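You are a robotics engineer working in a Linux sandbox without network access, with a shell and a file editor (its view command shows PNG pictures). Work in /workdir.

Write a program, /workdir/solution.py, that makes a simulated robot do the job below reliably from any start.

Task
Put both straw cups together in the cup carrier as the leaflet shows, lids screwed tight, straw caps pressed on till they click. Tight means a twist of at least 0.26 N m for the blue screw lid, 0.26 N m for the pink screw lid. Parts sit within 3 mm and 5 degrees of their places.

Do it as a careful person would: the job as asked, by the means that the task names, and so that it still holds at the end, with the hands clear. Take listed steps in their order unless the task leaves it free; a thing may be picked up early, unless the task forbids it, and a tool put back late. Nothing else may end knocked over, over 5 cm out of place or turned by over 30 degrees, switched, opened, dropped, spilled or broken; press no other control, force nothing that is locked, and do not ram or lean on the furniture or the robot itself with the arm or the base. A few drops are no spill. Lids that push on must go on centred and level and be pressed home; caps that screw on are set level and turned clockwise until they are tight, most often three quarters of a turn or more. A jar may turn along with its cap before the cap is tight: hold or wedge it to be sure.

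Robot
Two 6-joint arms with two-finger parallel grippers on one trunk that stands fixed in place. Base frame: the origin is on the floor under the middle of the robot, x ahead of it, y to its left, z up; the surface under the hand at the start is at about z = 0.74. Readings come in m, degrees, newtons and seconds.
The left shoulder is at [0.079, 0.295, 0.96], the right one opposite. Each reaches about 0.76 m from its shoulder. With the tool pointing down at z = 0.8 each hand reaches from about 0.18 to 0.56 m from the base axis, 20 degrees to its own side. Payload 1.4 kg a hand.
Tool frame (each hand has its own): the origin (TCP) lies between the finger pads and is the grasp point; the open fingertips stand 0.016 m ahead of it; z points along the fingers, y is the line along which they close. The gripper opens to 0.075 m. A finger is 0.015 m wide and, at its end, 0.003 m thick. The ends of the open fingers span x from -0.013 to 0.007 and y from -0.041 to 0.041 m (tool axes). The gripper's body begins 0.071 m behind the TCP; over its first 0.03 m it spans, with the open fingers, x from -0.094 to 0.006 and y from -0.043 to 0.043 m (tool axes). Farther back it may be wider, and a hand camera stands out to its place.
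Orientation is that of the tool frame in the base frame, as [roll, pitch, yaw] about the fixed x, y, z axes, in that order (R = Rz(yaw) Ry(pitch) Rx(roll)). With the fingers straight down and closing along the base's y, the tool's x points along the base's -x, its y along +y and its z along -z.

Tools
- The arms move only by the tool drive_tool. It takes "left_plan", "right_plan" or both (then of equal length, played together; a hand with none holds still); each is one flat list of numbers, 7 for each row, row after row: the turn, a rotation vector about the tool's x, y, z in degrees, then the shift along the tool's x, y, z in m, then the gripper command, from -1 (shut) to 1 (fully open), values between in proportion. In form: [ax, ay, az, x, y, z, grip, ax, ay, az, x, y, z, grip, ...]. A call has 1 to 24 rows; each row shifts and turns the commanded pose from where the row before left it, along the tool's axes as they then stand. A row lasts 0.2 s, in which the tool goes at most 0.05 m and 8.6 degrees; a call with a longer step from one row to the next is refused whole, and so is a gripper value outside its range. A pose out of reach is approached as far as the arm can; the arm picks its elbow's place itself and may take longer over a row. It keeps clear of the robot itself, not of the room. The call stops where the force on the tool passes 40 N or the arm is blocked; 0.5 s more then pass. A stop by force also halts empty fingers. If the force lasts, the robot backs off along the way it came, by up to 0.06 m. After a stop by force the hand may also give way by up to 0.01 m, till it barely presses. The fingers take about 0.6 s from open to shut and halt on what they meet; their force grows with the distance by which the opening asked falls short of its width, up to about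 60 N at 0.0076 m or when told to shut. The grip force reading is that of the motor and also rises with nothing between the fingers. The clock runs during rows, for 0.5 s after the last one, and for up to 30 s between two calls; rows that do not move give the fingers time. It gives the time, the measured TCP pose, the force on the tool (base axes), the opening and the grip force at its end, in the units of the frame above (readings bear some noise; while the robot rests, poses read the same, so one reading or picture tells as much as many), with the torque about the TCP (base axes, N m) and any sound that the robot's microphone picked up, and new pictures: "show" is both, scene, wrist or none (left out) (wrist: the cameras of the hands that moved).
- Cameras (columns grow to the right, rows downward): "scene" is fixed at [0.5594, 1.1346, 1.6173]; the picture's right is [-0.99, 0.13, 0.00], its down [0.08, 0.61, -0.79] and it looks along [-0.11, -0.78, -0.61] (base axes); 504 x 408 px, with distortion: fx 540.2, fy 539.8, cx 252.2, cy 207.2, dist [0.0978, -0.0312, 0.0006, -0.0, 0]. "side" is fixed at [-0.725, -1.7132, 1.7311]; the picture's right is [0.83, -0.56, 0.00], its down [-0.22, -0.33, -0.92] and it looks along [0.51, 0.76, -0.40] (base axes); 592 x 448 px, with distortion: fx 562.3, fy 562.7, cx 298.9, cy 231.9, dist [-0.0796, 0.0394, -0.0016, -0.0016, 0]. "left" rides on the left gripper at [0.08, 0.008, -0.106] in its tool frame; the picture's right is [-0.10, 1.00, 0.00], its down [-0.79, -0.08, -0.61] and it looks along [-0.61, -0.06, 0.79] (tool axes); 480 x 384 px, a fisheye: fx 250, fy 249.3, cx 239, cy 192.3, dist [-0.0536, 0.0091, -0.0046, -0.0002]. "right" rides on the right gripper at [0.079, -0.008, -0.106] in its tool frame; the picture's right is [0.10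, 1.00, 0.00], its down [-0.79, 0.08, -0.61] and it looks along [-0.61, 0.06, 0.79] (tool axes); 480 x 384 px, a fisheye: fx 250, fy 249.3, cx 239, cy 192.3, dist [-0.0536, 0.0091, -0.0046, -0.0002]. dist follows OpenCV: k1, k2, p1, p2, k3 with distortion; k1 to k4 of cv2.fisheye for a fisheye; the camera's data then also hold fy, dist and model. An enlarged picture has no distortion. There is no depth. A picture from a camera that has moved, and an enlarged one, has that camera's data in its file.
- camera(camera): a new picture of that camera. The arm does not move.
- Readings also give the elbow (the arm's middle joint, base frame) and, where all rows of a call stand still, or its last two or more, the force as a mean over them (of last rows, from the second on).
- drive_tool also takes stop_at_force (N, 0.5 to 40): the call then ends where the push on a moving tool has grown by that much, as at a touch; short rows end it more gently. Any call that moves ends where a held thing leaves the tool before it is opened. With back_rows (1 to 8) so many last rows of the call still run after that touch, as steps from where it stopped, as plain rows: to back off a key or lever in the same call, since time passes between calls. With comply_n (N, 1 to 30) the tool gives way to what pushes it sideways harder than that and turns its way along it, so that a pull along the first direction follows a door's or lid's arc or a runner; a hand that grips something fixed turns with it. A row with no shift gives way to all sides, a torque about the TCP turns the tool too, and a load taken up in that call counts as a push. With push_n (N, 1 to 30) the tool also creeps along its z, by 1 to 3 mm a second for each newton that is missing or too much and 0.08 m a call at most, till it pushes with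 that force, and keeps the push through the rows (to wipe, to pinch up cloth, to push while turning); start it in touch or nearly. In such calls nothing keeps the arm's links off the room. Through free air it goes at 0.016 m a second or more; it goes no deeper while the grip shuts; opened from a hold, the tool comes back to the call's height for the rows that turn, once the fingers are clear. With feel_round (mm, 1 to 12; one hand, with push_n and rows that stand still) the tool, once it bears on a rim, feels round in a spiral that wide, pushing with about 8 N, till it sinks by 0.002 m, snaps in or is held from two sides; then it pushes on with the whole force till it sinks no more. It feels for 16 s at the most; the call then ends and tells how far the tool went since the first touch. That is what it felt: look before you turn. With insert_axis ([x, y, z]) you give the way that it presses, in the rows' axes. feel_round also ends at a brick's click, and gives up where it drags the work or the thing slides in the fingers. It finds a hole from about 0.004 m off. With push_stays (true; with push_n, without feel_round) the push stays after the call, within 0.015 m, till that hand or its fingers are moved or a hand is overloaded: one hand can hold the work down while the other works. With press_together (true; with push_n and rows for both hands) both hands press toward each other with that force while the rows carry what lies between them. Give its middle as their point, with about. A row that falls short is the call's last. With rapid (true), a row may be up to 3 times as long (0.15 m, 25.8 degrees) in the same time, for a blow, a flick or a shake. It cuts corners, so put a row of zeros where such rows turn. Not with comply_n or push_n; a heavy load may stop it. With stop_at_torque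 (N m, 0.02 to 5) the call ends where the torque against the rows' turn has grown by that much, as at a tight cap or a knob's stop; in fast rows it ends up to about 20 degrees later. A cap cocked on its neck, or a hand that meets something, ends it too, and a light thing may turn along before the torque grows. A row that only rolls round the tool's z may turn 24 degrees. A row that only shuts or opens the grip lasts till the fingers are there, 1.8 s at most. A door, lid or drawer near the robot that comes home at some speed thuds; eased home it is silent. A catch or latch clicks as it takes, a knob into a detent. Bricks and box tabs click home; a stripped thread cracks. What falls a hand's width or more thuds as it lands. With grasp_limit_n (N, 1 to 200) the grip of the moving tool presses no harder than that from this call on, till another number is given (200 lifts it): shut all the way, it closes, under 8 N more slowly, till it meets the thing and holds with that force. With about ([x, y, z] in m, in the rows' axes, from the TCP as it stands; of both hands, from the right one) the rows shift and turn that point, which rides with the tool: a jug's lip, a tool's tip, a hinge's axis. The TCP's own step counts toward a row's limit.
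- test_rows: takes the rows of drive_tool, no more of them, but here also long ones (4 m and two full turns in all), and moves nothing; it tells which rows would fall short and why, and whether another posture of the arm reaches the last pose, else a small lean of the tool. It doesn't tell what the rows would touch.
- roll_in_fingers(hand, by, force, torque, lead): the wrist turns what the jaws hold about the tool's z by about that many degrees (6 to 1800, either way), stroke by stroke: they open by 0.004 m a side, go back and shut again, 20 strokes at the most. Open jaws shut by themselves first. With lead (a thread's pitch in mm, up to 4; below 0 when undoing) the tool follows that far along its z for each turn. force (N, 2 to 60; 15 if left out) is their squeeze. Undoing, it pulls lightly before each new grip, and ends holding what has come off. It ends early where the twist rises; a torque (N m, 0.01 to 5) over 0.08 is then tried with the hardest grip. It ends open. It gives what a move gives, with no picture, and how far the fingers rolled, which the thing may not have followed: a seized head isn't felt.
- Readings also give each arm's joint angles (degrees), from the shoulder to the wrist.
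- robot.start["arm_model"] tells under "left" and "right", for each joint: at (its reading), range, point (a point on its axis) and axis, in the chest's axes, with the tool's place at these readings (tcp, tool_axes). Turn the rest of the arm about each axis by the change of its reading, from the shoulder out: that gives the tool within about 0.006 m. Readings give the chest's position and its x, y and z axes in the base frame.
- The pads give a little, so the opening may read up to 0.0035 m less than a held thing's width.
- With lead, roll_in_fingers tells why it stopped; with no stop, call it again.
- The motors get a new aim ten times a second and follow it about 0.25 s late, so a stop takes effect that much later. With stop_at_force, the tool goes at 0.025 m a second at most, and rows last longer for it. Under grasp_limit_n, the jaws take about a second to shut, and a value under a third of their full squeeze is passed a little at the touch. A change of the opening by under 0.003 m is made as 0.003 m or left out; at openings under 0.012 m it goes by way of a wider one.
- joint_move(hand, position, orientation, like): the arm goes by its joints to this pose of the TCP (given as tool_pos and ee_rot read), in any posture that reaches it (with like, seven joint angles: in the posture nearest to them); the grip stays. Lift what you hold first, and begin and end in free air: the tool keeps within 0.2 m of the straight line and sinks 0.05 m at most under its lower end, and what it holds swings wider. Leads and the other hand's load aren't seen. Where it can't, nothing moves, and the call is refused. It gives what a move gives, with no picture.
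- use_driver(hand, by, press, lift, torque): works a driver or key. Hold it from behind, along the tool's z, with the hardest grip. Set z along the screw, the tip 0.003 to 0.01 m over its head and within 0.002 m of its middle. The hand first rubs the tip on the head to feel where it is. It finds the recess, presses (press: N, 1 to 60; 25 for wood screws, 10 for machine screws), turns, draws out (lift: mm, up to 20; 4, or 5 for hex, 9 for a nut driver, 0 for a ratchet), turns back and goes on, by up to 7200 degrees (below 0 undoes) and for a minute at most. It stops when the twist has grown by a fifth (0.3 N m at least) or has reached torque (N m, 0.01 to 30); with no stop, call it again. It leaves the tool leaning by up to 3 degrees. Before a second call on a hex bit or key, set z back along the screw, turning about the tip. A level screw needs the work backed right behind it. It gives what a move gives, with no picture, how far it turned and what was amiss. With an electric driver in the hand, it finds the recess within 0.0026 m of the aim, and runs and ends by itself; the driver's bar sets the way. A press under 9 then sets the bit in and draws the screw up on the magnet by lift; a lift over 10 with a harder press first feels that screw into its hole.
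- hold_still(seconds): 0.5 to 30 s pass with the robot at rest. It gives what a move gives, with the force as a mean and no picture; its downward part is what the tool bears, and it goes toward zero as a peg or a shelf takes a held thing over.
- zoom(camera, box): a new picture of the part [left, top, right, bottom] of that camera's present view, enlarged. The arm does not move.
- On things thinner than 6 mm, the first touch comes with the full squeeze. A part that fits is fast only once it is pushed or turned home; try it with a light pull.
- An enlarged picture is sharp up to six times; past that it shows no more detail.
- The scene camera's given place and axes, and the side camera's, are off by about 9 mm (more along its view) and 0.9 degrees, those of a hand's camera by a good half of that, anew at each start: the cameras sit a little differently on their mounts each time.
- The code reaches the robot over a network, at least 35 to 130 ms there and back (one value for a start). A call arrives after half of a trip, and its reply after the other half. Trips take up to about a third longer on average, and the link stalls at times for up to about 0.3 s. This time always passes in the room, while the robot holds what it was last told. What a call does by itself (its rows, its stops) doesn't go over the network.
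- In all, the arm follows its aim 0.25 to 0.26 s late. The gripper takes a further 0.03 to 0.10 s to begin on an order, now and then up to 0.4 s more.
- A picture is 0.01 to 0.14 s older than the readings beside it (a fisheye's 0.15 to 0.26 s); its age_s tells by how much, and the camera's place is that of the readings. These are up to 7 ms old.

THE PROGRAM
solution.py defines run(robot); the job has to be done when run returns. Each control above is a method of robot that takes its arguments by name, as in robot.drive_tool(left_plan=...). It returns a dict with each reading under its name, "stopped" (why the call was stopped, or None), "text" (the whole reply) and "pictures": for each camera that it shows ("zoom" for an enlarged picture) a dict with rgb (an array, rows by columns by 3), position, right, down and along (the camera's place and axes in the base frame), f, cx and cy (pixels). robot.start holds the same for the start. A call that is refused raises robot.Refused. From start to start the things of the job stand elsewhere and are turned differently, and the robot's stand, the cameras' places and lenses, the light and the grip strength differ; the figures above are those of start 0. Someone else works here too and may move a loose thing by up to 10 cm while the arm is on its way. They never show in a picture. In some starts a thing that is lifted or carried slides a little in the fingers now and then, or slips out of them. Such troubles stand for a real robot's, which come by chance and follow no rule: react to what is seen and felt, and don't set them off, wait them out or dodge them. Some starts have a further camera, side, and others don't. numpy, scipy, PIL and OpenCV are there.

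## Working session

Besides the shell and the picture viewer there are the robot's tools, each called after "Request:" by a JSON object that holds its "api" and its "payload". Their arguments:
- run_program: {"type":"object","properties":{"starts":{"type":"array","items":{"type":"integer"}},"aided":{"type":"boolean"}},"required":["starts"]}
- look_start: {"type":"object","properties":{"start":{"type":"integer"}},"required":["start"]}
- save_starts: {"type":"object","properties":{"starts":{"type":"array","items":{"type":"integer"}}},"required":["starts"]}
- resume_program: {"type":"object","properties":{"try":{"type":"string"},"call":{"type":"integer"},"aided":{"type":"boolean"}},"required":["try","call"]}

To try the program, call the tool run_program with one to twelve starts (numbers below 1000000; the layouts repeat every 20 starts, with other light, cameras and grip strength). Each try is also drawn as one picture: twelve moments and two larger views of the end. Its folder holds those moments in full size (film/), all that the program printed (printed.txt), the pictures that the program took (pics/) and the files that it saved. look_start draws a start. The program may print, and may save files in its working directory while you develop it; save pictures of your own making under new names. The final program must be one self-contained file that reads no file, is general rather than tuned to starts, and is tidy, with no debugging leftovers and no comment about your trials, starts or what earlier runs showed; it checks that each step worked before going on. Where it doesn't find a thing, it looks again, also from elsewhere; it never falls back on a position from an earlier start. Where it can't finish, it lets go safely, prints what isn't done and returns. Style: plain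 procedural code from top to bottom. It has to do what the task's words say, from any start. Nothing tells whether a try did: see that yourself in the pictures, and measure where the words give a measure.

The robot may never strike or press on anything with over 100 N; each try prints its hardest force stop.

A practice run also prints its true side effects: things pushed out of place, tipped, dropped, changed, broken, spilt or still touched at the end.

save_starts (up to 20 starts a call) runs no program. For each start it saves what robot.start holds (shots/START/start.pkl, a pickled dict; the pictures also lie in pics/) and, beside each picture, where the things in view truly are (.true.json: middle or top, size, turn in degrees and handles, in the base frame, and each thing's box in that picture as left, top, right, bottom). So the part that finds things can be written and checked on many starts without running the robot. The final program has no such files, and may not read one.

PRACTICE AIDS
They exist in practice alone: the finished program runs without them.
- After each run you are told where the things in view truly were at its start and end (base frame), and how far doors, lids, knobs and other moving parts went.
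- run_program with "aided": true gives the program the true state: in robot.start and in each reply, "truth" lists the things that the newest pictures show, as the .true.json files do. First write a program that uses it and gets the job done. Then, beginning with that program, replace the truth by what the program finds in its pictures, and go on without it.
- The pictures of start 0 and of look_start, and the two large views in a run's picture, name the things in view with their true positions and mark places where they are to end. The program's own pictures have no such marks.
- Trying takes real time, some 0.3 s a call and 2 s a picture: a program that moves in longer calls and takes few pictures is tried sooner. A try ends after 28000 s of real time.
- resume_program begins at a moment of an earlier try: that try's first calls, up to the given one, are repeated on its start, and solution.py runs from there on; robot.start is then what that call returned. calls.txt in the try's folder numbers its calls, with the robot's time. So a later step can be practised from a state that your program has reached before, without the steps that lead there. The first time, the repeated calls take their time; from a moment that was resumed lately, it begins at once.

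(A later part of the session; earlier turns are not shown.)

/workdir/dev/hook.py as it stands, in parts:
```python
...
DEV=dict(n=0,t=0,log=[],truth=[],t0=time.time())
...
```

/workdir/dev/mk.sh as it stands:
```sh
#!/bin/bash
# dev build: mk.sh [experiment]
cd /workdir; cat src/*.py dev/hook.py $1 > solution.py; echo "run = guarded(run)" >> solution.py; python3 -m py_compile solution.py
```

```bash
cd /workdir; cat src/d_look.py src/e_find.py
```

```text
# ---------------------------------------------------------------- keeping the map up to date
# Each thing has a pose with a covariance ("doubt") and may rest "on" another, be "held" by a
# hand or be "lost". A held part's pose in the hand is as uncertain as it is "loose".

def doubt_of(turn, shift, axes=np.eye(3)):
    """A covariance from spreads in degrees about, and millimetres along, some axes."""
    spread = np.kron(np.eye(2), axes) * np.r_[np.radians(turn), np.array(shift) / 1000]
    return spread @ spread.T


def upright(thing):
    return thing["pose"][1][2, 2] > 0.7


def freedom(thing, shift, turn=0.3):
    """The covariance of a thing that may have slid by so many millimetres on what bears it."""
    kind = thing["kind"]
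    lean = 0.8 if kind == "straw" and thing["on"] == "stand" else 0
    if kind in PROFILE and upright(thing):
        turn = 0
    return doubt_of([lean, lean, turn], [shift, shift, 0.1])


def stack_under(name):
    """The names of a thing and of all that bears it."""
    return [name] + stack_under(things[name]["on"]) if name else []


def lost(name):
    return any(things[other]["lost"] for other in stack_under(name))


def known(hand=None):
    """The things whose place is known; of held ones, only that in this hand."""
    return {name: thing for name, thing in things.items() if not lost(name) and thing["held"] in (None, hand)}


def put(name, pose):
    """Give a thing a new pose; what it bears goes along."""
    change = compose(pose, inverse(things[name]["pose"]))
    if things[name]["kind"] in PROFILE:
        change = pose[0] - things[name]["pose"][0], np.eye(3)
    for other, thing in things.items():
        if name in stack_under(other)[1:]:
            thing["pose"] = compose(change, thing["pose"])
    things[name]["pose"] = pose


def jostled(name, shift=1.5):
    """Allow for a push on all that stands together with a thing."""
    for other, thing in things.items():
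        if stack_under(other)[-1] == stack_under(name)[-1]:
            thing["doubt"] = thing["doubt"] + freedom(thing, shift, shift)


def take_view(robot, hand, spots=()):
    """The hand camera's picture, with enlargements of spots given as (point, radius)."""
    arm = arms[hand]
    pictures = [robot.camera(camera=hand)["pictures"][hand]]
    camera = compose(true_pose(hand), arm["mount"])
    height, width = pictures[0]["rgb"].shape[:2]
    for point, radius in spots:
        u, v = pixels(pictures[0], camera, point)[0]
        half = np.clip(pictures[0]["f"] * radius / np.linalg.norm(point - camera[0]), 40, 110)
        box = [int(np.clip(value, 0, limit)) for value, limit in
               ((u - half, width), (v - half, height), (u + half, width), (v + half, height))]
        if min(box[2] - box[0], box[3] - box[1]) > 45:
            pictures.append(robot.zoom(camera=hand, box=box)["pictures"]["zoom"])
    return view_of(hand, pictures)


def view_of(hand, pictures):
    arm = arms[hand]
    return dict(hand=hand, posture=posture(hand, arm["q"]), read=tool_at(hand, arm["q"]), gap=arm["gap"], raw=pictures)


def made_ready(views):
    """Prepare the views' pictures and set their tool poses as expected. Returns those poses' covariance."""
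    twists, doubt = errors_at([view["posture"] for view in views])
    for view, twist in zip(views, twists):
        if "pictures" not in view:
            view["pictures"] = [prepare(picture, view["hand"], view["gap"]) for picture in view["raw"]]
        view["mount"] = arms[view["hand"]]["mount"]
        view["tool"] = view["expected"] = twisted(view["read"], twist)
    return doubt


def fix_from(view, doubt, after):
    """What the fit of a single view, with these covariances before and after, tells of the arm's error."""
    information = np.linalg.inv(after[:6, :6]) - np.linalg.inv(doubt)
    surprise = np.linalg.solve(doubt, twist_between(view["expected"], view["tool"]))
    return dict(view["posture"], information=information,
                evidence=information @ twist_between(view["read"], view["tool"]) + surprise)


def trial_item(view, name, slide=0, turn=0):
    """A copy of a thing to be fitted; a held one may have slid or turned between the fingers."""
    item = dict(things[name], name=name)
    if not item["held"]:
        return dict(item, doubt=item["doubt"] + freedom(item, 0.3, 0.1))
    (p, R), turned, loose = item["in_hand"], about("y", turn), item["loose"]
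    item["pose"] = compose(view["tool"], (PINCH * UP + turned @ (p - slide * R[:, 2] - PINCH * UP), turned @ R))
    axis, jaws = item["pose"][1][:, 2], view["tool"][1][:, 1]
    across = block_diag(np.eye(3) - np.outer(axis, axis), np.eye(3))
    item["doubt"] = across @ doubt_of(loose * np.array([0.4, 1.5, 0.4]), loose * np.array([1, 0.3, 1]), view["tool"][1]) @ across
    if item["kind"] == "bumper":
        item["squeeze"] = np.eye(3) - np.outer(jaws, jaws) * max(0, 1 - view["gap"] / WIDTH["bumper"])
    return item


def find_in_hand(view, name):
    """Try several ways in which a held part may have slipped, and keep the one that fits best."""
    doubt, best, others = made_ready([view]), None, list(known().values())
    for slide, turn in ((0, 0), (0.005, 0), (0.011, 0), (-0.005, 0), (0, 5), (0, -5), (0, 13), (0, -13), (0, 25), (0, -25)):
        item = trial_item(view, name, slide, turn)
        fit([dict(view)], doubt, [item], 7, others)
        if best is None or merit(item) > merit(best) + 0.08:
            best = item
        if support(best) > 0.75:
            break
    trace("   in hand", name, round(support(best), 2), best["shown"], slide, turn)
    if support(best) > 0.3:
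        things[name]["in_hand"] = compose(inverse(view["tool"]), best["pose"])


def take_in(view):
    """Correct the map and the arm's errors from a view. Returns the names of things that are not where they were."""
    present, held = known(view["hand"]), held_by(view["hand"])
    blockers = [present.pop("leaflet")] if "leaflet" in present else []
    if held and things[held]["loose"] > 1:
        find_in_hand(view, held)
    missing, widest = {}, 7
    for _ in range(3):
        doubt = made_ready([view])
        items = [trial_item(view, name) for name in present if name not in missing]
        if not items:
            return missing
        after = fit([view], doubt, items, widest, blockers)
        gone = {item["name"]: item["shown"][0] for item in items if item["shown"][0] >= 24 and support(item) < 0.3}
        if not gone:
            break
        if sum(item["fitting"][0] for item in items) < 0.4 * sum(item["shown"][0] for item in items) and widest == 7:
            widest = 16
        else:
            missing.update(gone)
    learn([fix_from(view, doubt, after)])
    for i, item in sorted(enumerate(items, 1), key=lambda entry: len(stack_under(entry[1]["name"]))):
        name = item["name"]
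        if item["shown"][0] >= 10 and support(item) >= 0.3:
            view["seen"].append(name)
            put(name, item["pose"])
            if item["held"]:
                things[name].update(in_hand=compose(inverse(view["tool"]), item["pose"]), loose=0.05)
            else:
                things[name]["doubt"] = after[6 * i:6 * i + 6, 6 * i:6 * i + 6]
    return missing


def look(robot, hand, *spots):
    """Take a view into the map, and seek in it what is lost. Returns the names of things seen where they were."""
    view = dict(take_view(robot, hand, spots), seen=[])
    for name, edges in take_in(view).items():
        if edges >= 40 and not things[name]["on"] and not things[name]["held"]:
            things[name]["lost"] = True
    identify([view], [name for name, thing in things.items() if thing["lost"] and name != "leaflet"], (0, 90, 180))
    return view["seen"]


# ---------------------------------------------------------------- finding things

WANTED = {"carrier": ("carrier", "white"), "stand": ("stand", "wood"), "leaflet": ("leaflet", "white"),
          **{f"{colour} {kind}": (kind, "white" if kind == "basket" else colour) for colour in COLOURS for kind in PROFILE}}
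BASE = {f"{colour} {kind}": f"{colour} {base}" if base else "carrier" for colour in COLOURS
        for kind, base in zip(PROFILE, (None, "bumper", "cup", "cup", "lid", "straw"))}
WORK_AREA = (np.array([0.18, -0.64]), np.array([0.85, 0.64]))
LYING_LEAN = {"basket": 3.7, "straw": 1.4}
LEAFLET_LEAN = 60
STRAW_HOLE = np.array([0.03, 0, 0.005])
# Where the left hand first looks from, the right one opposite: x, y, z, tip outward, turn.
SURVEY = [(0.34, 0.39, 0.975, 0, 0), (0.48, 0.37, 0.99, 15, 0), (0.47, 0.14, 0.99, 15, 0),
          (0.35, 0.13, 0.98, 0, 0), (0.36, 0.17, 0.95, 10, -75)]
SEARCH_SPOTS = [np.array([x, y, TABLE]) for x in (0.28, 0.46, 0.64) for y in (-0.5, -0.25, 0, 0.25, 0.5)]


def resting(kind, spot, heading=0, tip=0):
    """The pose of a round part on the table, tipped by 0, 90 or 180 degrees toward a heading."""
    radii, heights = np.transpose(PROFILE[kind]) / 1000
    R = about("z", heading) @ about("y", tip - (tip == 90) * LYING_LEAN.get(kind, 0))
    lowest = (heights * R[2, 2] - radii * np.hypot(*R[:2, 2])).min()
    return np.array([*(spot[:2] - R[:2, 2] * heights[-1] / 2), TABLE - lowest]), R


def patches(view, colour, height):
    """The patches of a colour as they would lie at a height: middle, area and heading of each."""
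    picture, camera = view["pictures"][0], compose(view["tool"], view["mount"])
    if colour not in picture:
        tone = tones(picture["image"])[..., CHANNEL[colour]]
        if colour == "white":
            tone = cv2.morphologyEx(tone, cv2.MORPH_TOPHAT, np.ones((13, 13)))
        picture[colour] = []
        for level in (0.35, 0.6, 0.9):
            mask = cv2.morphologyEx(((tone > level) & picture["free"]).view(np.uint8), cv2.MORPH_CLOSE, np.ones((5, 5)))
            outlines = cv2.findContours(mask, cv2.RETR_LIST, cv2.CHAIN_APPROX_SIMPLE)[0]
            picture[colour] += [outline[:, 0] for outline in outlines if cv2.contourArea(outline) > 20]
    for outline in picture[colour]:
        points = on_level(picture, camera, outline, TABLE + height)[:, :2]
        m = cv2.moments(cv2.convexHull(1000 * points.astype(np.float32)))
        spot = np.array([m["m10"], m["m01"]]) / max(m["m00"], 1) / 1000
        slant = np.linalg.norm(spot - camera[0][:2]) / (camera[0][2] - TABLE - height)
        if slant < 1.6 and (spot > WORK_AREA[0]).all() and (spot < WORK_AREA[1]).all():
            yield spot, m["m00"], np.degrees(np.arctan2(2 * m["mu11"], m["mu20"] - m["mu02"])) / 2, slant


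def guesses(view, kind, colour, tips):
    """Poses that a thing may have, going by the patches of colour in a view."""
    if kind == "carrier":
        for label, side in zip(COLOURS, (-1, 1)):
            for spot, area, heading, _ in patches(view, label, CARRIER[2] / 1000):
                for R in (about("z", heading), about("z", heading + 180)) if 300 < area < 1000 else ():
                    yield np.r_[spot, TABLE] - R @ [side * POCKET[0] / 1000, np.mean(LABEL[1:]) / 1000, 0], R
    elif kind == "leaflet":
        R = about("z", -90) @ about("x", LEAFLET_LEAN)
        for label, across in zip(COLOURS, LEAFLET_DISC):
            disc = R @ [across / 1000, LEAFLET_DISC[2] / 1000, 0]
            for spot, area, _, _ in patches(view, label, disc[2]):
                if 1000 < area < 5000 and spot[0] > 0.55:
                    yield np.r_[spot - disc[:2], TABLE], R
    elif kind == "stand":
        for spot, area, heading, _ in patches(view, colour, STAND[2] / 2000):
            if 5000 < area < 18000:
                yield np.r_[spot, TABLE], about("z", heading)
    else:
        width, length = 2 * max(PROFILE[kind])[0], PROFILE[kind][-1][1]
        for tip in tips:
            for spot, area, heading, slant in patches(view, colour, (width if tip == 90 else length) / 2000):
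                if tip == 90 and 0.4 < area / (width * length * np.hypot(1, slant)) < 1.7:
                    for turn in range(0, 360, 180 if length > 1.5 * width else 60):
                        yield resting(kind, spot, heading + turn, tip)
                elif tip != 90 and kind != "straw" and 0.45 < area / (0.79 * width ** 2 + width * length * slant) < 1.5:
                    yield resting(kind, spot, 0, tip)
        for spot, area, _, _ in patches(view, colour, length / 1000) if kind in ("cup", "basket") and 0 in tips else ():
            if 0.3 < area / (0.79 * width ** 2) < 1.4:
                yield resting(kind, spot)


def perches(name):
    """What a part may rest on other than the table, and its poses there."""
    kind, base = things[name]["kind"], BASE.get(name)
    if kind == "straw" and not lost("stand"):
        for side in (-1, 1):
            yield "stand", (compose(things["stand"]["pose"], (STRAW_HOLE * [side, 1, 1], np.eye(3)))[0], np.eye(3))
    if "in_hand" in things[name] and not lost(base):
        for lift in (0, ENTRY[kind] / 2, ENTRY[kind]):
            yield base, shifted(seat_of(name), lift * UP)


def overlaps(item):
    """Whether an item on the table stands where a known thing does."""
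    spot = np.r_[middle(item), 0.004][None]
    return not item["on"] and any(distances(spot, boxes_of({name: thing})).min() < 0 for name, thing in known().items())


def search(views, name, tips=(0,)):
    """Fit a thing wherever the views suggest it. Returns the fitted items that hold up."""
    made_ready(views)
    (kind, colour), tried, found = WANTED[name], [], []
    axis, others = 2 if kind in PROFILE else 0, list(known(views[0]["hand"]).values())
    for on, pose in [*perches(name), *((None, pose) for view in views for pose in guesses(view, kind, colour, tips))]:
        item = dict(kind=kind, colour=colour, pose=pose, on=on, pivot=PROFILE[kind][-1][1] / 2000 if axis else 0)
        if overlaps(item) or not on and any(np.linalg.norm(pose[0] - p) < 0.012 and angle(pose[1][:, axis], R[:, axis]) < 25
                                            for p, R in tried):
            continue
        item["doubt"] = freedom(item, 1.5 if on else 12, 20) + (on == BASE.get(name, "")) * doubt_of([4, 4, 0], [2, 2, 4])
        near = sorted(views, key=lambda view: -in_sight(view, item))
        tried.append(pose)
        for count in (1, 4)[:len(views)]:
            item.update(pose=pose, views=[dict(view) for view in near[:count]])
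            fit(item["views"], made_ready(item["views"]), [item], 5 if on == "stand" else 12, others)
            if support(item) < 0.3 or overlaps(item):
                break
        else:
            found.append(dict(item, name=name))
        tried.append(item["pose"])
    return found


def in_sight(view, thing):
    """A measure of how well a view shows a thing."""
    camera, picture = compose(view["tool"], view["mount"]), view["pictures"][0]
    points = edges_of(thing, camera[0])[0][::4]
    u, v = np.clip(pixels(picture, camera, points), 0, np.array(picture["free"].shape[::-1]) - 1).astype(int).T
    clear = picture["free"][v, u] & ~hidden(points, camera[0], known().values())
    return clear.sum() / max(1, len(clear)) / np.linalg.norm(middle(thing) - camera[0])


def merit(item):
    """How well an item fits; those on the neighbouring tables count for less."""
    return item["fitting"].sum() / (item["shown"].sum() + 40) - 4 * max(0, abs(item["pose"][0][1]) - 0.57)


def anchor(views):
    """Find the carrier with each hand, which ties both to one map. Returns whether that worked."""
    best = []
    for hand in HANDS:
        found = [item for view in views if view["hand"] == hand for item in search([view], "carrier")]
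        best.append(max(found, key=merit, default=None))
        if best[-1] is None or merit(best[-1]) < 0.45:
            return False
    things["carrier"].update(pose=best[0]["pose"], lost=False, doubt=freedom(best[0], 0.1, 0.1))
    for item in best:
        view = item["views"][0]
        tool = compose(things["carrier"]["pose"], compose(inverse(item["pose"]), view["tool"]))
        doubt = made_ready([view])
        view["tool"] = tool
        learn([fix_from(view, doubt, fit([view], doubt, [dict(things["carrier"])], 5))])
    return True


def refit(views, widest):
    """Fit all known things and the views together, and learn the arms' errors anew from that."""
    made_ready(views)
    for view in views:
        view["expected"] = view["read"]
    postures, present = [view["posture"] for view in views], known().values()
    items = [dict(thing, doubt=freedom(thing, 40, 10)) for thing in present]
    doubt = covariance(postures, postures)
    information = np.linalg.inv(fit(views, doubt, items, widest))
    information[:len(doubt), :len(doubt)] -= np.linalg.inv(doubt + 1e-12 * np.eye(len(doubt)))
    blocks = [information[i:i + 6, i:i + 6] for i in range(0, len(information), 6)]
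    errors.clear()
    learn([dict(view["posture"], information=block, evidence=block @ twist_between(view["read"], view["tool"]))
           for view, block in zip(views, blocks)])
    for thing, item, block in zip(present, items, blocks[len(views):]):
        thing.update(pose=item["pose"], doubt=np.linalg.inv(block) + freedom(thing, 1, 0.5))


def identify(views, names, tips=None):
    """Put into the map those of some lost things that the views show, the surest first."""
    found = []
    for name in names:
        found += search(views, name, tips or ((90,) if things[name]["kind"] == "cap" else (0,)))
    for item in sorted(found, key=lambda item: -merit(item) - 0.06 * (upright(item) and item["kind"] != "cap")):
        name = item["name"]
        trace("   cand", name, item["on"], item["pose"][0], item["pose"][1][:, 2], round(merit(item), 2), item["shown"])
        if things[name]["lost"] and merit(item) > 0.4 and not overlaps(item):
            put(name, item["pose"])
            things[name].update(on=item["on"], lost=False, sought=False, pivot=0, doubt=freedom(item, 3, 5))
            jostled(name)


def survey(robot):
    """Look over the table with both hands and make the map."""
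    for name, (kind, colour) in WANTED.items():
        things[name] = dict(kind=kind, colour=colour, pose=(np.array([0.45, 0, 0]), np.eye(3)), doubt=np.zeros((6, 6)),
                            on=None, held=None, lost=True)
    views = [view_of(hand, [robot.start["pictures"][hand]]) for hand in HANDS]
    for offset in (0, -0.03, 0.02):
        for x, y, z, tip, turn in SURVEY:
            goals = {hand: (np.array([x + offset, y * SIDE[hand], z + abs(offset)]),
                            about("z", turn * SIDE[hand]) @ about("y", -tip) @ FINGERS_DOWN) for hand in HANDS}
            move_freely(robot, {hand: dense([arms[hand]["q"], joints_for(hand, goals[hand])]) for hand in HANDS}, still=2)
            views += [take_view(robot, hand) for hand in HANDS]
        for hand in HANDS:
            calibrate_camera(hand, [view["raw"][0] for view in views if view["hand"] == hand], WIDE_OPEN)
        if anchor(views):
            break
    else:
        raise Trouble("the carrier is nowhere to be seen")
    refit(views, 12)
    for kinds in (("leaflet", "stand", "cup", "bumper", "lid"), ("leaflet", "stand", *PROFILE)):
        identify(views, [name for name, thing in things.items() if thing["lost"] and thing["kind"] in kinds])
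        refit(views, 7)


def outlook(spot):
    """The hand and the tool pose that give the best close view of a spot."""
    options, others = [], [thing for thing in known().values() if np.linalg.norm(middle(thing) - spot) > 0.01]
    for hand in [hand for hand in HANDS if held_by(hand)] or HANDS:
        world, load, out = obstacles(hand), load_spheres(hand), spot - arm_base(hand)
        for tip, turn, height in product((0, 15, 30, 45), (0, -35, 35, -80, 80), (0.17, 0.24, 0.31)):
            R = about("z", np.degrees(np.arctan2(out[1], out[0])) + turn) @ about("y", -tip) @ FINGERS_DOWN
            sight, behind = R @ about("y", -13)[:, 2], R @ arms[hand]["mount"][0]
            eye = spot + sight * (TABLE + height + behind[2] - spot[2]) / sight[2]
            cost, joints = joint_strain(hand, [(eye - behind, R)])
            if cost < np.inf and clearance(hand, joints[0], arms[hand]["gap"], world, load=load) > 0.025:
                cost += 40 * np.linalg.norm(eye - spot) + 6 * hidden(spot[None], eye, others)[0]
                options.append((cost + abs(joints[0] - arms[hand]["q"]).max() / 60, hand, (eye - behind, R)))
    return min(options, key=lambda option: option[0], default=(0, None, None))[1:]


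def find(robot, name):
    """Look for a thing, first where it was and then all over the table, until a close view shows it."""
    thing = things[name]
    spots = sorted(SEARCH_SPOTS, key=lambda spot: np.linalg.norm(spot - middle(thing)))
    if middle(thing)[2] > TABLE:
        spots.insert(0, middle(thing))
    for _ in range(len(spots)):
        spot = spots.pop(0)
        hand, pose = outlook(spot)
        if hand:
            park(robot, other_hand(hand))
            travel(robot, hand, pose)
            thing["lost"] = True
            look(robot, hand, (spot, EXTENT[thing["kind"]] + 0.025))
        if not thing["lost"]:
            if np.linalg.norm(middle(thing) - spot) < 0.02:
                return
            spots.insert(0, middle(thing))
    raise Trouble(f"the {name} is nowhere to be seen")
```

```bash
cd /workdir; cat src/f_plan.py src/h_job.py dev/hook.py
```

```text
# ---------------------------------------------------------------- choosing grips
# A part is pinched across its axis at some height, a little ahead of the TCP. Tilt is the angle
# between the fingers and that axis, spin the turn about it. A lying cap that can't be reached so
# is pinched askew, and laid down elsewhere.

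Grip = namedtuple("Grip", "hand height tilt skew", defaults=[0])

PINCH = 0.009
PINCH_HEIGHT = {"bumper": 0.025, "cup": 0.066, "basket": 0.075, "lid": 0.012, "straw": 0.1245, "cap": 0.011}
WIDTH = {"bumper": 0.059, "cup": 0.052, "basket": 0.047, "lid": 0.058, "straw": 0.008, "cap": 0.018}
# How high a part's foot sits over that of the part it goes on, and how far above that it meets the opening.
SEAT = {"bumper": 0.005, "cup": 0.004, "basket": 0.0244, "lid": 0.082, "straw": -0.054, "cap": 0.1145}
ENTRY = {"bumper": 0.0116, "cup": 0.028, "basket": 0.0696, "lid": 0.0215, "straw": 0.084, "cap": 0.0155}
HOVER = 0.04
TILTS = range(-180, 180, 5)
SKEW_COST = {0: 0, 90: 3, 30: 8, 60: 8, 120: 8, 150: 8}


def point_on(pose, height):
    return pose[0] + height * pose[1][:, 2]


def seat_of(name):
    """The pose that a part has when it is home on its base."""
    kind, (p, R) = things[name]["kind"], things[BASE[name]]["pose"]
    if kind == "bumper":
        across = POCKET[0] * (-1 if things[name]["colour"] == "blue" else 1)
        p = p + R @ [across / 1000, POCKET[1] / 1000, 0]
    return p + SEAT[kind] * UP, np.eye(3)


def way_out(kind, base):
    """How far a part must be lifted to be clear of what it rests on."""
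    return ENTRY[kind] + 0.015 if base not in (None, "stand") else 0.05 if base else 0.03


def axis_frame(R):
    """A round part's orientation with a spin that depends on its axis alone."""
    if R[2, 2] > 0.7:
        return swing(UP, R[:, 2])
    if R[2, 2] < -0.7:
        return swing(-UP, R[:, 2]) @ about("y", 180)
    return about("z", np.degrees(np.arctan2(R[1, 2], R[0, 2]))) @ about("y", angle(R[:, 2], UP))


def grasp_pose(pose, grip, spin):
    """The tool pose for a grip on a part, with the fingertips kept off the table."""
    R = about("z", grip.skew) @ axis_frame(pose[1]) @ about("z", spin) @ about("y", -grip.tilt) @ FINGERS_DOWN
    p = point_on(pose, grip.height) - PINCH * R[:, 2]
    return p + max(0, TABLE + 0.001 - p[2] - 0.0155 * R[2, 2] + 0.006 * abs(R[2, 0])) * UP, R


def opening(kind, skew=0):
    return min(WIDE_OPEN, WIDTH[kind] + (0.027 if skew else 0.018))


def joint_strain(hand, poses):
    """The joints for some tool poses, and what speaks against them; infinite where they can't be had."""
    joints, room = [], 90
    for pose in poses:
        joints.append(joints_for(hand, pose))
        room = min(room, joint_room(joints[-1]))
        if room < 3:
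            return np.inf, joints
    return max(0, 14 - room) ** 2 / 25 + (joints[0][4] / 45) ** 2 + (joints[0][5] / 100) ** 2, joints


def crowding(hand, joints, gap, world, touching):
    free = 1000 * min(clearance(hand, q, gap, world, touching) for q in joints)
    return max(0, 24 - free) ** 2 / 40 if free > 3 else np.inf


def grips_at(name, pose, base, grips):
    """For each of the grips that can hold a part at a pose on a base, and over it: the least cost and its spin."""
    kind, touching, best = things[name]["kind"], [name] + stack_under(base), {}
    others = [thing for other, thing in known().items() if other not in touching]
    worlds = {hand: obstacles(hand, [name]) for hand in HANDS}
    lifts = np.array([0, 1, 0.5]) * max(HOVER, way_out(kind, base))
    watched = point_on(pose, ENTRY[kind] if base else PINCH_HEIGHT[kind])
    for grip in grips:
        hand, options = grip.hand, []
        for spin in range(-180, 180, 15 if abs(pose[1][2, 2]) > 0.7 else 180):
            tool = grasp_pose(pose, grip, spin)
            if tool[1][2, 2] < 0.4:
                options.append((*joint_strain(hand, [shifted(tool, lift * UP) for lift in lifts]), spin, tool))
        for cost, joints, spin, tool in sorted(options, key=lambda option: option[0]):
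            if cost >= best.get(grip, [np.inf])[0]:
                break
            eye = compose(shifted(tool, lifts[1] * UP), arms[hand]["mount"])[0]
            cost += crowding(hand, joints, opening(kind, grip.skew), worlds[hand], touching)
            cost += 6 * hidden(watched[None], eye, others)[0] + ((angle(tool[1][:, 2], -UP) - 10) / 35) ** 2
            if cost < best.get(grip, [np.inf])[0]:
                best[grip] = cost, spin
    return best


def best_transfer(here, there):
    """The cost of the cheapest grip that serves at two places, and that grip; infinite if there is none."""
    return min([(here[grip][0] + there[grip][0] + SKEW_COST[grip.skew], grip) for grip in here if grip in there],
               default=(np.inf, None))


def free_spots(name):
    """Roomy places on the table within easy reach, the best first."""
    world = obstacles("left", [name])
    spots = np.array([(x, y) for x in np.arange(0.27, 0.6, 0.025) for y in np.arange(-0.45, 0.46, 0.025)])
    room = np.array([distances(np.array([[*spot, TABLE + 0.01, 0], [*spot, TABLE + 0.09, 0]]), world).min() for spot in spots])
    near = np.linalg.norm(spots - things[name]["pose"][0][:2], axis=1)
    merit = np.minimum(room, 0.11) - 0.15 * np.hypot(spots[:, 0] - 0.38, 0.5 * spots[:, 1]) - 0.05 * near
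    chosen = []
    for i in np.argsort(-merit):
        if room[i] > 0.03 + max(WIDTH[things[name]["kind"]], PROFILE[things[name]["kind"]][-1][1] / 1000) / 2:
            if all(np.linalg.norm(spots[i] - other) > 0.09 for other in chosen):
                chosen.append(spots[i])
    return chosen[:8]


def plan_move(name):
    """The grip and spin with which to pick a part, and where to lay it down first if that grip can't take it home."""
    part = things[name]
    kind, pose = part["kind"], part["pose"]
    height = PINCH_HEIGHT[kind]
    if pose[1][2, 2] < -0.7:
        height = min(height, PROFILE[kind][-1][1] / 1000 - 0.018)
    grips = [Grip(hand, height, tilt) for hand in HANDS for tilt in TILTS]
    here, home = grips_at(name, pose, part["on"], grips), grips_at(name, seat_of(name), BASE[name], grips)
    (cost, grip), relay = best_transfer(here, home), None
    if cost > 12:
        if kind == "cap" and abs(pose[1][2, 2]) < 0.7:
            here.update(grips_at(name, pose, part["on"], [g._replace(skew=skew) for g in grips for skew in SKEW_COST if skew]))
        grips = sorted(here, key=lambda g: here[g][0] + SKEW_COST[g.skew])[:25] + list(home)
        rests = [] if upright(part) else [(heading, 90) for heading in range(0, 360, 30)]
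        rests += [(0, 0)] * (kind not in ("straw", "cap"))
        for spot in free_spots(name):
            for rest in rests:
                place = resting(kind, spot, *rest)
                there = grips_at(name, place, None, set(grips))
                first, candidate = best_transfer(here, there)
                total = first + 6 + min(40, best_transfer(there, home)[0])
                if total < cost:
                    cost, grip, relay = total, candidate, place
            if relay and cost < 14 + here[grip][0] + SKEW_COST[grip.skew]:
                break
    if cost == np.inf:
        raise Trouble("no hand can move it")
    trace("plan", name, round(cost, 1), grip, here[grip][1], relay and relay[0])
    return grip, here[grip][1], relay


def stroke_spins(name, grip):
    """The spins, in clockwise order, of the longest stroke that a grip can give a lid."""
    world, free, runs = obstacles(grip.hand, [name]), {}, [[]]
    for spin in range(0, 360, 10):
        cost, joints = joint_strain(grip.hand, [grasp_pose(things[name]["pose"], grip, spin)])
        free[spin] = (cost < np.inf and joint_room(joints[0]) > 7
                      and crowding(grip.hand, joints, WIDE_OPEN, world, stack_under(name)) < 5)
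    for spin in range(720, 0, -10):
        runs += [runs.pop() + [spin]] if free[spin % 360] else [[]]
    return max(runs, key=len)


# ---------------------------------------------------------------- the job

def recover(robot, name):
    """After a trouble, free the fingers unless they carry the part, and take the hands up."""
    part = things[name]
    if part["held"] and not part["on"]:
        lift_out(robot, name)
        check_hold(robot, name)
        return
    if part["held"]:
        let_go(robot, name, opening(part["kind"]))
    for hand in HANDS:
        if true_pose(hand)[0][2] < TABLE + 0.22:
            set_gap(robot, hand, max(arms[hand]["gap"], opening(part["kind"])))
            rise(robot, hand, 0.04)


def advance(robot, name, stuck):
    """Do the next thing that a part needs. Returns whether it needs nothing more."""
    part = things[name]
    for other in (stack_under(BASE[name]) + stack_under(name))[::-1]:
        if things[other]["lost"] or other == name and not part["held"] and not upright(part):
            find(robot, other)
    if part["held"]:
        (put_aside if stuck else insert)(robot, name)
        return False
    for other, thing in things.items():
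        if thing["lost"] and not thing.get("sought") and other != "leaflet":
            thing["sought"] = True
            find(robot, other)
    part["home"] = settled(name)
    if not part["home"]:
        grip, spin, relay = plan_move(name)
        pick(robot, name, grip, spin)
        heard.clear()
        if relay:
            set_down(robot, name, [relay])
        else:
            insert(robot, name)
    elif part["kind"] == "lid" and not part.get("tight"):
        screw(robot, name)
    elif part["kind"] == "cap" and not snapped():
        click(robot, name)
    else:
        return True
    return False


def assemble(robot, name):
    """Get a part home and fastened, starting afresh after each trouble. Returns whether that worked."""
    troubles = 0
    for _ in range(14):
        try:
            if troubles:
                recover(robot, name)
            done, troubles = advance(robot, name, troubles >= 3), 0
            trace("STATE", name, done)
            if done:
                return True
        except (Trouble, robot.Refused, np.linalg.LinAlgError) as trouble:
            print(f"{name}: {trouble}")
            troubles += 1
    with suppress(Trouble, robot.Refused):
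        recover(robot, name)
        if things[name]["held"]:
            put_aside(robot, name)
    with suppress(Trouble, robot.Refused):
        if things[name]["held"]:
            things[name]["lost"] = True
            let_go(robot, name, WIDE_OPEN)
    return False


def run(robot):
    for hand in HANDS:
        q = joints_read(robot.start, hand)
        arms[hand] = dict(q=q, aim=q + SAG, lag=np.zeros(6), travel=np.zeros(6), gap=WIDE_OPEN, grip=1.0,
                          mount=nominal_mount(hand))
    undone = [f"{colour} {kind}" for kind in PROFILE for colour in COLOURS]
    try:
        survey(robot)
        trace("STATE", "surveyed")
        for name in list(undone):
            if (BASE[name] == "carrier" or things[BASE[name]].get("home")) and assemble(robot, name):
                undone.remove(name)
        for hand in HANDS:
            park(robot, hand)
    except (Trouble, robot.Refused) as trouble:
        print(trouble)
    print("Not done: " + ", ".join(undone) if undone else "Both cups are together.")


import pickle,time,re,os
np.set_printoptions(precision=2,suppress=True,linewidth=170,legacy='1.25')
DEV=dict(n=0,t=0,log=[],truth=[],t0=time.time())
def light_state():
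    return dict(things=things,arms=arms,fixes=errors.get('fixes'),heard=heard,n=DEV['n'])
def trace(*a):
    print(f"[{DEV['n']} {DEV['t']:.0f}s]",*a)
    if a[0]=='STATE':
        pickle.dump(light_state(),open(f'state_{DEV["n"]}.pkl','wb'))
        if a[1] in BASE: truth(a[1])
    if a[0] in('align','entering','stroke'): truth(*([a[1],BASE[a[1]]] if a[1] in BASE else [f'{c} {k}' for c in COLOURS for k in('lid','cup')]))
def load_state(path):
    s=pickle.load(open(path,'rb')); things.update(s['things']); arms.update(s['arms']); heard[:]=s['heard']; DEV['n']=s['n']
    errors.clear(); learn(s['fixes'])
def truth(*names):
    names=['basket' if 'basket' in n else n.replace(' lid',' screw lid').replace(' cap',' straw cap') for n in names]
    out=[f"{t['name']} {t['centre'][:2]} z{t['foot_top_z'][0]} yaw {t['yaw']:.0f} t{t['tilt']}" for n in names for t in DEV['truth'] if t['name'].endswith(n)]
    if out: print('        truth',' | '.join(out))
class Spy:
    def __init__(s,robot): s.r=robot; s.start=robot.start; s.Refused=robot.Refused
    def __getattr__(s,name):
        def call(**kw):
            r=getattr(s.r,name)(**kw); DEV['n']+=1; DEV['t']=r.get('time_s',DEV['t'])
            if r.get('truth') and name=='camera': DEV['truth']=r['truth']
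            extra=[l for l in r['text'].split('\n') if not re.match(r'(time_s|left|right|chest|[\d.]+ times)',l) and l.strip()]
            if extra and name not in('camera','zoom'): trace('   TEXT',' | '.join(extra)[:300])
            DEV['log'].append((DEV['n'],name,{k:v for k,v in r.items() if k not in('pictures','truth','text')},{h:arms[h]['aim'].copy() for h in arms}))
            return r
        return call
_take_in,_fit=take_in,fit
def fit(views,doubt,items,*a):
    DEV['items']=items; return _fit(views,doubt,items,*a)
def take_in(view):
    pickle.dump((light_state(),view,DEV['truth']),open(f'view_{DEV["n"]:03d}.pkl','wb'))
    m=_take_in(view); d=twist_between(view['expected'],view['tool'])
    trace('  look',view['hand'][0],'innov',np.r_[np.degrees(d[:3]),1000*d[3:]].round(1),' '.join(f"{i['name'].replace('blue ','b').replace('pink ','p')}:{i['shown'][0]}/{support(i):.1f}" for i in DEV['items'] if i['shown'][0]>=10),'MISSING %s'%m if m else '')
    return m
def guarded(f):
    def run(robot):
        robot=Spy(robot)
        try: f(robot)
        finally:
            pickle.dump(DEV['log'],open('log.pkl','wb')); trace('real',round(time.time()-DEV['t0']))
    return run
def go_on(robot,path,first):
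    load_state(path); names=[f'{c} {k}' for k in PROFILE for c in COLOURS]
    for name in names[names.index(first[0]):names.index(first[-1])+1]:
        if 'bumper' in name or things[BASE[name]].get('home'): assemble(robot,name)
```

```bash
cd /workdir; cat src/g_skills.py
```

```text
# ---------------------------------------------------------------- picking and setting

BUMPER_SQUEEZED = 0.051
GRIP_FORCE = {"cup": 30, "basket": 25, "lid": 40, "straw": 35, "cap": 30}
TOLERANCE = {"bumper": 0.001, "cup": 0.001, "basket": 0.001, "lid": 0.0008, "straw": 0.0006, "cap": 0.0006}
# How far over its seat a part may come to rest before it is let go or fastened.
PROUD = {"bumper": 0, "cup": 0, "basket": 0.004, "lid": 0.0055, "straw": 0, "cap": 0.001}
# Where to aim, in millimetres across and along the jaws, as one try follows another.
AIMS = [(0, 0), (0, 0), (1, 0), (-1, 0), (0, 1), (0, -1), (2, 0), (-2, 0)]


def pinch_point(tool):
    return tool[0] + PINCH * tool[1][:, 2]


def close_up(name, point):
    return point, WIDTH[things[name]["kind"]] / 2 + 0.018


def reach(robot, hand, goal, within):
    """Move to a pose through free air, and again while the readings say that it was missed."""
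    for _ in range(3):
        if np.linalg.norm(pinch_point(true_pose(hand)) - pinch_point(goal)) < within:
            break
        move(robot, hand, goal)


def expect(robot, name, hand, *spots):
    """Look at a part that stands somewhere."""
    if name not in look(robot, hand, *spots):
        things[name]["lost"] = True
        raise Trouble("it is not where it was")


def holding(hand, kind):
    return kind == "bumper" or arms[hand]["gap"] > WIDTH[kind] - 0.0055


def pinch(robot, name, grip, force):
    """Shut the fingers on a part, which then rides with the hand."""
    part, hand = things[name], grip.hand
    if part["kind"] == "bumper":
        set_gap(robot, hand, BUMPER_SQUEEZED)
    else:
        shut(robot, hand, force)
    if not holding(hand, part["kind"]):
        part["lost"] = True
        raise Trouble("the fingers missed it")
    p, R = compose(inverse(true_pose(hand)), part["pose"])
    part.update(held=hand, grip=grip, in_hand=(p - point_on((p, R), grip.height) * [0, 1, 0], R), pivot=grip.height, loose=3)


def let_go(robot, name, gap):
    part = things[name]
    hand = part["held"]
    part.update(held=None, pivot=0, doubt=freedom(part, 2, 8))
    jostled(name)
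    set_gap(robot, hand, gap)


def approach(robot, name, grip, spin):
    """Bring the open fingers round a part."""
    hand = grip.hand

    def over(height):
        return shifted(grasp_pose(things[name]["pose"], grip, spin), height * UP)

    park(robot, other_hand(hand))
    arms[hand]["grip"] = 2 * opening(things[name]["kind"], grip.skew) / WIDE_OPEN - 1
    travel(robot, hand, over(HOVER))
    expect(robot, name, hand, (pinch_point(over(0)), 0.05))
    if np.linalg.norm((true_pose(hand)[0] - over(0)[0])[:2]) > 0.004:
        move(robot, hand, over(0.8 * HOVER))
    move(robot, hand, over(0.002))
    expect(robot, name, hand)
    reach(robot, hand, over(0), 0.0016)


def check_hold(robot, name, *spots):
    """Look at a held part and make sure that it is still there. Returns the names of the things seen."""
    part = things[name]
    hand, kind = part["held"], part["kind"]
    seen = look(robot, hand, *spots) if holding(hand, kind) else []
    if name not in seen and part["loose"] < 1 and holding(hand, kind):
        part["loose"] = 3
        seen = look(robot, hand, *spots)
    if not holding(hand, kind) or kind == "bumper" and name not in seen:
        part.update(pose=resting(kind, pinch_point(true_pose(hand))), lost=True)
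        let_go(robot, name, opening(kind))
        raise Trouble("it has slipped out of the fingers")
    return seen


def held_pose(name):
    return compose(true_pose(things[name]["held"]), things[name]["in_hand"])


def pick(robot, name, grip, spin):
    """Grip a part and lift it clear."""
    part = things[name]
    approach(robot, name, grip, spin)
    pinch(robot, name, grip, GRIP_FORCE.get(part["kind"]))
    jostled(name)
    lift, part["on"] = way_out(part["kind"], part["on"]), None
    move(robot, grip.hand, shifted(true_pose(grip.hand), lift * UP), 0.07)
    check_hold(robot, name, close_up(name, held_pose(name)[0]))


def tool_for(name, pose, like):
    """The tool pose, turned much like another, that puts a held part at a pose."""
    p, R = things[name]["in_hand"]
    turned = swing(like[1] @ R[:, 2], pose[1][:, 2]) @ like[1]
    return pose[0] - turned @ p, turned


def withdraw(robot, name):
    """Let go of a part, take the fingers up and see how it has come to rest."""
    part = things[name]
    hand, height = part["held"], PINCH_HEIGHT[part["kind"]]
    let_go(robot, name, max(arms[hand]["gap"], WIDTH[part["kind"]]) + 0.014)
    rise(robot, hand, 0.035)
    if part["on"]:
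        part.update(pivot=height, doubt=doubt_of([2, 2, 0], [2, 2, 2]))
    expect(robot, name, hand, close_up(name, point_on(part["pose"], height)))


def set_down(robot, name, places):
    """Leave a held part on the table, at the first of some poses that the hand can reach."""
    part = things[name]
    hand, grip = part["held"], part["grip"]
    for pose in places:
        for _, spin in grips_at(name, pose, None, [grip]).values():
            travel(robot, hand, shifted(grasp_pose(pose, grip, spin), 0.025 * UP))
            check_hold(robot, name)
            follow(robot, {hand: line(hand, shifted(grasp_pose(pose, grip, spin), -0.001 * UP))}, 0.04)
            part["pose"] = pose
            withdraw(robot, name)
            return
    raise Trouble("there is no place to set it down")


def put_aside(robot, name):
    """Leave a held part at any free place, standing if it can stand."""
    kind, spots = things[name]["kind"], free_spots(name)
    rests = [(heading, 90) for heading in range(0, 360, 30)]
    rests.insert(len(rests) * (kind == "straw"), (0, 0))
    set_down(robot, name, (resting(kind, spot, *rest) for rest in rests for spot in spots))


def landing(name, aim):
    """Where a held part's foot lands beside a point if the shoulder alone lowers it, and its height over it.

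    Also how a degree of each joint changes these three, and the foot's shift for each metre of height.
    """
    hand, foot = things[name]["held"], held_pose(name)[0]
    points, axes, _ = chain(hand, joints_for(hand, true_pose(hand)))
    moves = np.radians(np.cross(axes, foot - points))
    arc = moves[1] / moves[1, 2]
    along_arc = np.eye(3) - np.outer(arc * [1, 1, 0], UP)
    return along_arc @ (foot - aim), moves @ along_arc.T, arc


def nudge(robot, hand, offset, effects):
    """Cancel a small offset with the one or two joints that can do so most exactly."""
    options = []
    for joints in [*combinations((0, 2, 3, 4, 5), 1), *combinations((0, 2, 3, 4, 5), 2)]:
        turns, lever = np.zeros(6), effects[list(joints), :2]
        turns[list(joints)] = np.linalg.solve(lever @ lever.T + 0.0004 ** 2 * np.eye(len(joints)), -lever @ offset[:2])
        after = offset + turns @ effects
        slop = (turns != 0) * np.where(turns * arms[hand]["lag"] > 0, 0.04, 0.1) * np.linalg.norm(effects[:, :2], axis=1)
        spoilt = np.r_[after[:2], slop, 0.0003 * turns, max(0, abs(after[2] - 0.0045) - 0.002)]
        options.append((spoilt @ spoilt, turns))
    turns = min(options, key=lambda option: option[0])[1]
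    trace("   nudge", 1000 * offset, turns)
    turn_joints(robot, hand, turns)
    arms[hand]["aim"] = arms[hand]["q"] + arms[hand]["lag"] + SAG


def watch_mouth(robot, name):
    """Look at a held part and at the opening that it is to enter. Returns where that is."""
    rim = ENTRY[things[name]["kind"]]
    seen = check_hold(robot, name, close_up(name, point_on(seat_of(name), rim)))
    if lost(BASE[name]) or not set(seen) & set(stack_under(BASE[name])):
        things["carrier"]["lost"] = True
        raise Trouble("its place is not where it was")
    return point_on(seat_of(name), rim)


def align(robot, name, like, bias):
    """Bring a held part just over its opening, looking at both until they line up."""
    hand, kind = things[name]["held"], things[name]["kind"]
    for _ in range(5):
        aim = watch_mouth(robot, name) + bias
        offset, _, arc = landing(name, aim)
        miss, lean = np.hypot(*offset[:2]), angle(held_pose(name)[1][:, 2], UP)
        trace("align", name, 1000 * offset, round(lean, 1), "in hand", 1000 * things[name]["in_hand"][0])
        if miss > 0.045:
            raise Trouble("its place has moved")
        if miss > 0.004 or lean > 2.5 or not 0.001 < offset[2] < 0.008:
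            over = tool_for(name, (aim + 0.0045 * arc, np.eye(3)), like)
            if miss > 0.005 or lean > 4:
                move(robot, hand, shifted(over, 0.007 * UP))
            move(robot, hand, over, 0.05)
        elif miss < TOLERANCE[kind]:
            return
        for _ in range(3):
            offset, effects, _ = landing(name, aim)
            if np.hypot(*offset[:2]) < 0.6 * TOLERANCE[kind]:
                break
            nudge(robot, hand, offset, effects)


def enter(robot, name, like):
    """Lower a lined-up part into its opening and on to its seat. Returns whether it got there."""
    part = things[name]
    hand, kind = part["held"], part["kind"]
    mouth = point_on(seat_of(name), ENTRY[kind])
    for most in (0.016, 0.004):
        offset, effects, _ = landing(name, mouth)
        if offset[2] > -0.0045:
            turn_joints(robot, hand, np.eye(6)[1] * -min(0.006 + offset[2], most) / effects[1, 2])
    for depth in (0.006, 0.018)[:1 + (ENTRY[kind] > 0.04)]:
        if depth > 0.006:
            follow(robot, {hand: line(hand, tool_for(name, (mouth - depth * UP, np.eye(3)), like))}, 0.04)
        part["loose"] = 0.7
        jostled(BASE[name], 0.7)
        mouth = watch_mouth(robot, name)
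        miss = held_pose(name)[0] - mouth
        trace("entering", name, 1000 * miss, arms[hand]["force"])
        if miss[2] > -depth / 2 or np.hypot(*miss[:2]) > 0.005:
            return False
    for _ in range(2):
        follow(robot, {hand: line(hand, tool_for(name, shifted(seat_of(name), -0.001 * UP), like))}, 0.06)
        trace("down", name, 1000 * (held_pose(name)[0] - seat_of(name)[0]), arms[hand]["force"])
        if (held_pose(name)[0] - seat_of(name)[0])[2] < PROUD[kind] + 0.003:
            return True
    return False


def lift_out(robot, name):
    """Take a held part up till it is clear of its opening."""
    part = things[name]
    above = held_pose(name)[0] - seat_of(name)[0]
    lift = way_out(part["kind"], BASE[name]) - above[2] if np.hypot(*above[:2]) < 0.05 else 0
    rise(robot, part["held"], max(lift, 0.012))
    part["loose"] = 3
    jostled(BASE[name])


def insert(robot, name):
    """Carry a held part to its opening, put it in and let go."""
    part, seat = things[name], seat_of(name)
    axis = part["in_hand"][1][:, 2]
    grip = part["grip"]._replace(tilt=np.degrees(np.arctan2(-axis[0], -axis[2])))
    ways = {} if grip.skew else grips_at(name, seat, BASE[name], [grip])
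    if not ways:
        raise Trouble("this grip does not reach its place")
    like = grasp_pose(seat, grip, ways[grip][1])
    peek = -0.03 * like[1][:, 2] * [1, 1, 0] * (part["kind"] == "cap")
    travel(robot, part["held"], tool_for(name, shifted(seat, way_out(part["kind"], BASE[name]) * UP + peek), like))
    part["loose"] = 3
    jaws = unit(like[1][:, 1] * [1, 1, 0])
    for across, along in AIMS:
        align(robot, name, like, (across * np.cross(UP, jaws) + along * jaws) / 1000)
        if enter(robot, name, like):
            part.update(pose=shifted(seat_of(name), (part["kind"] == "lid") * PROUD["lid"] * UP), on=BASE[name])
            withdraw(robot, name)
            return
        lift_out(robot, name)
    raise Trouble("it does not go in")


def settled(name):
    """Whether a part rests on its seat. If so, the map takes the part's height and axis from that."""
    part, seat = things[name], seat_of(name)[0]
    kind, height = part["kind"], PINCH_HEIGHT[part["kind"]]
    miss, lean = point_on(part["pose"], height) - seat - height * UP, angle(part["pose"][1][:, 2], UP)
    if part["on"] == BASE[name]:  # dev
        trace("settled?", name, 1000 * miss, round(lean, 1))
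    if part["on"] != BASE[name] or np.hypot(*miss[:2]) > 0.004 or abs(miss[2] - PROUD[kind] / 2) > PROUD[kind] / 2 + 0.004 or lean > 5:
        return False
    miss[2] = np.clip(miss[2], 0, PROUD[kind]) * (kind == "lid" and not part.get("tight"))
    part.update(pose=(seat + miss, np.eye(3)), pivot=0, doubt=freedom(part, 1))
    return True


# ---------------------------------------------------------------- fastening

TIGHT = 0.26
MOST_TURNING = 1500


def screw(robot, name):
    """Turn a lid clockwise, stroke by stroke, until it resists with more than the twist that counts as tight.

    Each stroke ends under a firm push, which holds the cup by the friction of its foot. The twist is
    read against that of the first stroke, where the lid still runs free.
    """
    lid = things[name]
    grips = [Grip(hand, PINCH_HEIGHT["lid"], tilt) for hand in HANDS for tilt in range(0, 50, 10)]
    strokes = {grip: stroke_spins(name, grip) for grip in grips}
    grip = max(grips, key=lambda grip: min(len(strokes[grip]), 20) - abs(grip.tilt - 10) / 10)
    if len(strokes[grip]) < 7 or lid.setdefault("turned", 0) > MOST_TURNING:
        raise Trouble("it cannot be turned tight")
    hand, first, last, firm = grip.hand, strokes[grip][0], strokes[grip][-1], 32
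    trace("screw", grip, first, last)

    def at(spin):
        return grasp_pose(lid["pose"], grip, spin)

    def arc(start, end):
        return {hand: [joints_for(hand, at(spin)) for spin in np.linspace(start, end, 2 + int(abs(end - start) / 3))]}

    approach(robot, name, grip, first)
    while True:
        pinch(robot, name, grip, 60)
        follow(robot, arc(first, last + 45), still=0, force=10)
        push, twists = firm, []
        press(robot, hand, push, at(last + 45))
        for spin in (last + 30, last + 15, last):
            push += np.clip(firm - arms[hand]["force"][2], -6, 6)
            follow(robot, arc(spin + 15, spin), still=2, force=push)
            twists.append(arms[hand]["torque"][2])
            trace("   firm", round(push), arms[hand]["force"], arms[hand]["torque"])
        unload(robot, hand, at(last))
        twist = np.mean(twists[1:]) - lid.setdefault(grip, min(np.mean(twists[1:]), 0.2))
        lid.update(turned=lid["turned"] + first - last, tight=twist > TIGHT + 0.03)
        trace("stroke", lid["turned"], round(twist, 2), lid["pose"][0])
        if lid["tight"] or lid["turned"] > MOST_TURNING:
            break
        firm = 35 if twist > 0.15 else firm
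        let_go(robot, name, WIDE_OPEN)
        move_freely(robot, arc(last, first))
        lid["doubt"] = doubt_of([0, 0, 0], [2, 2, 2])
        expect(robot, name, hand)
        reach(robot, hand, at(first), 0.0016)
    lid["pose"] = seat_of(name)
    withdraw(robot, name)


def click(robot, name):
    """Take a cap anew from above and press it down, ever harder, until it is heard to snap on."""
    cap = things[name]
    ways = grips_at(name, cap["pose"], cap["on"], [Grip(hand, 0.013, tilt) for hand in HANDS for tilt in range(-20, 60, 5)])
    if not ways:
        raise Trouble("no hand can press it")
    grip = min(ways, key=lambda grip: ways[grip][0] + abs(grip.tilt - 5) / 5)
    hand = grip.hand
    trace("click", grip, ways[grip])
    approach(robot, name, grip, ways[grip][1])
    pinch(robot, name, grip, 50)
    pose = true_pose(hand)
    for force in (12, 20, 28, 34, 39):
        press(robot, hand, force, pose)
        trace("   press", force, arms[hand]["force"])
        if snapped() or arms[hand]["force"][2] > 34:
            break
    unload(robot, hand, pose)
    withdraw(robot, name)


def snapped():
    return any("snap" in sound or "click" in sound for sound in heard)
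```

```bash
cd /workdir; python3 - <<'P'
s=open('dev/hook.py').read()
s=s.replace("            r=getattr(s.r,name)(**kw);","            if DEV['t']>DEV['limit'] or DEV['troubles']>DEV['most']: raise RuntimeError('dev limit')\n            r=getattr(s.r,name)(**kw);")
s=s.replace("t0=time.time())","t0=time.time(),limit=1100,troubles=0,most=4)",1)
s+='''_recover=recover
def recover(robot,name):
    DEV['troubles']+=1; return _recover(robot,name)
'''
open('dev/hook.py','w').write(s)
P
dev/mk.sh
```

```text
(no output)
```

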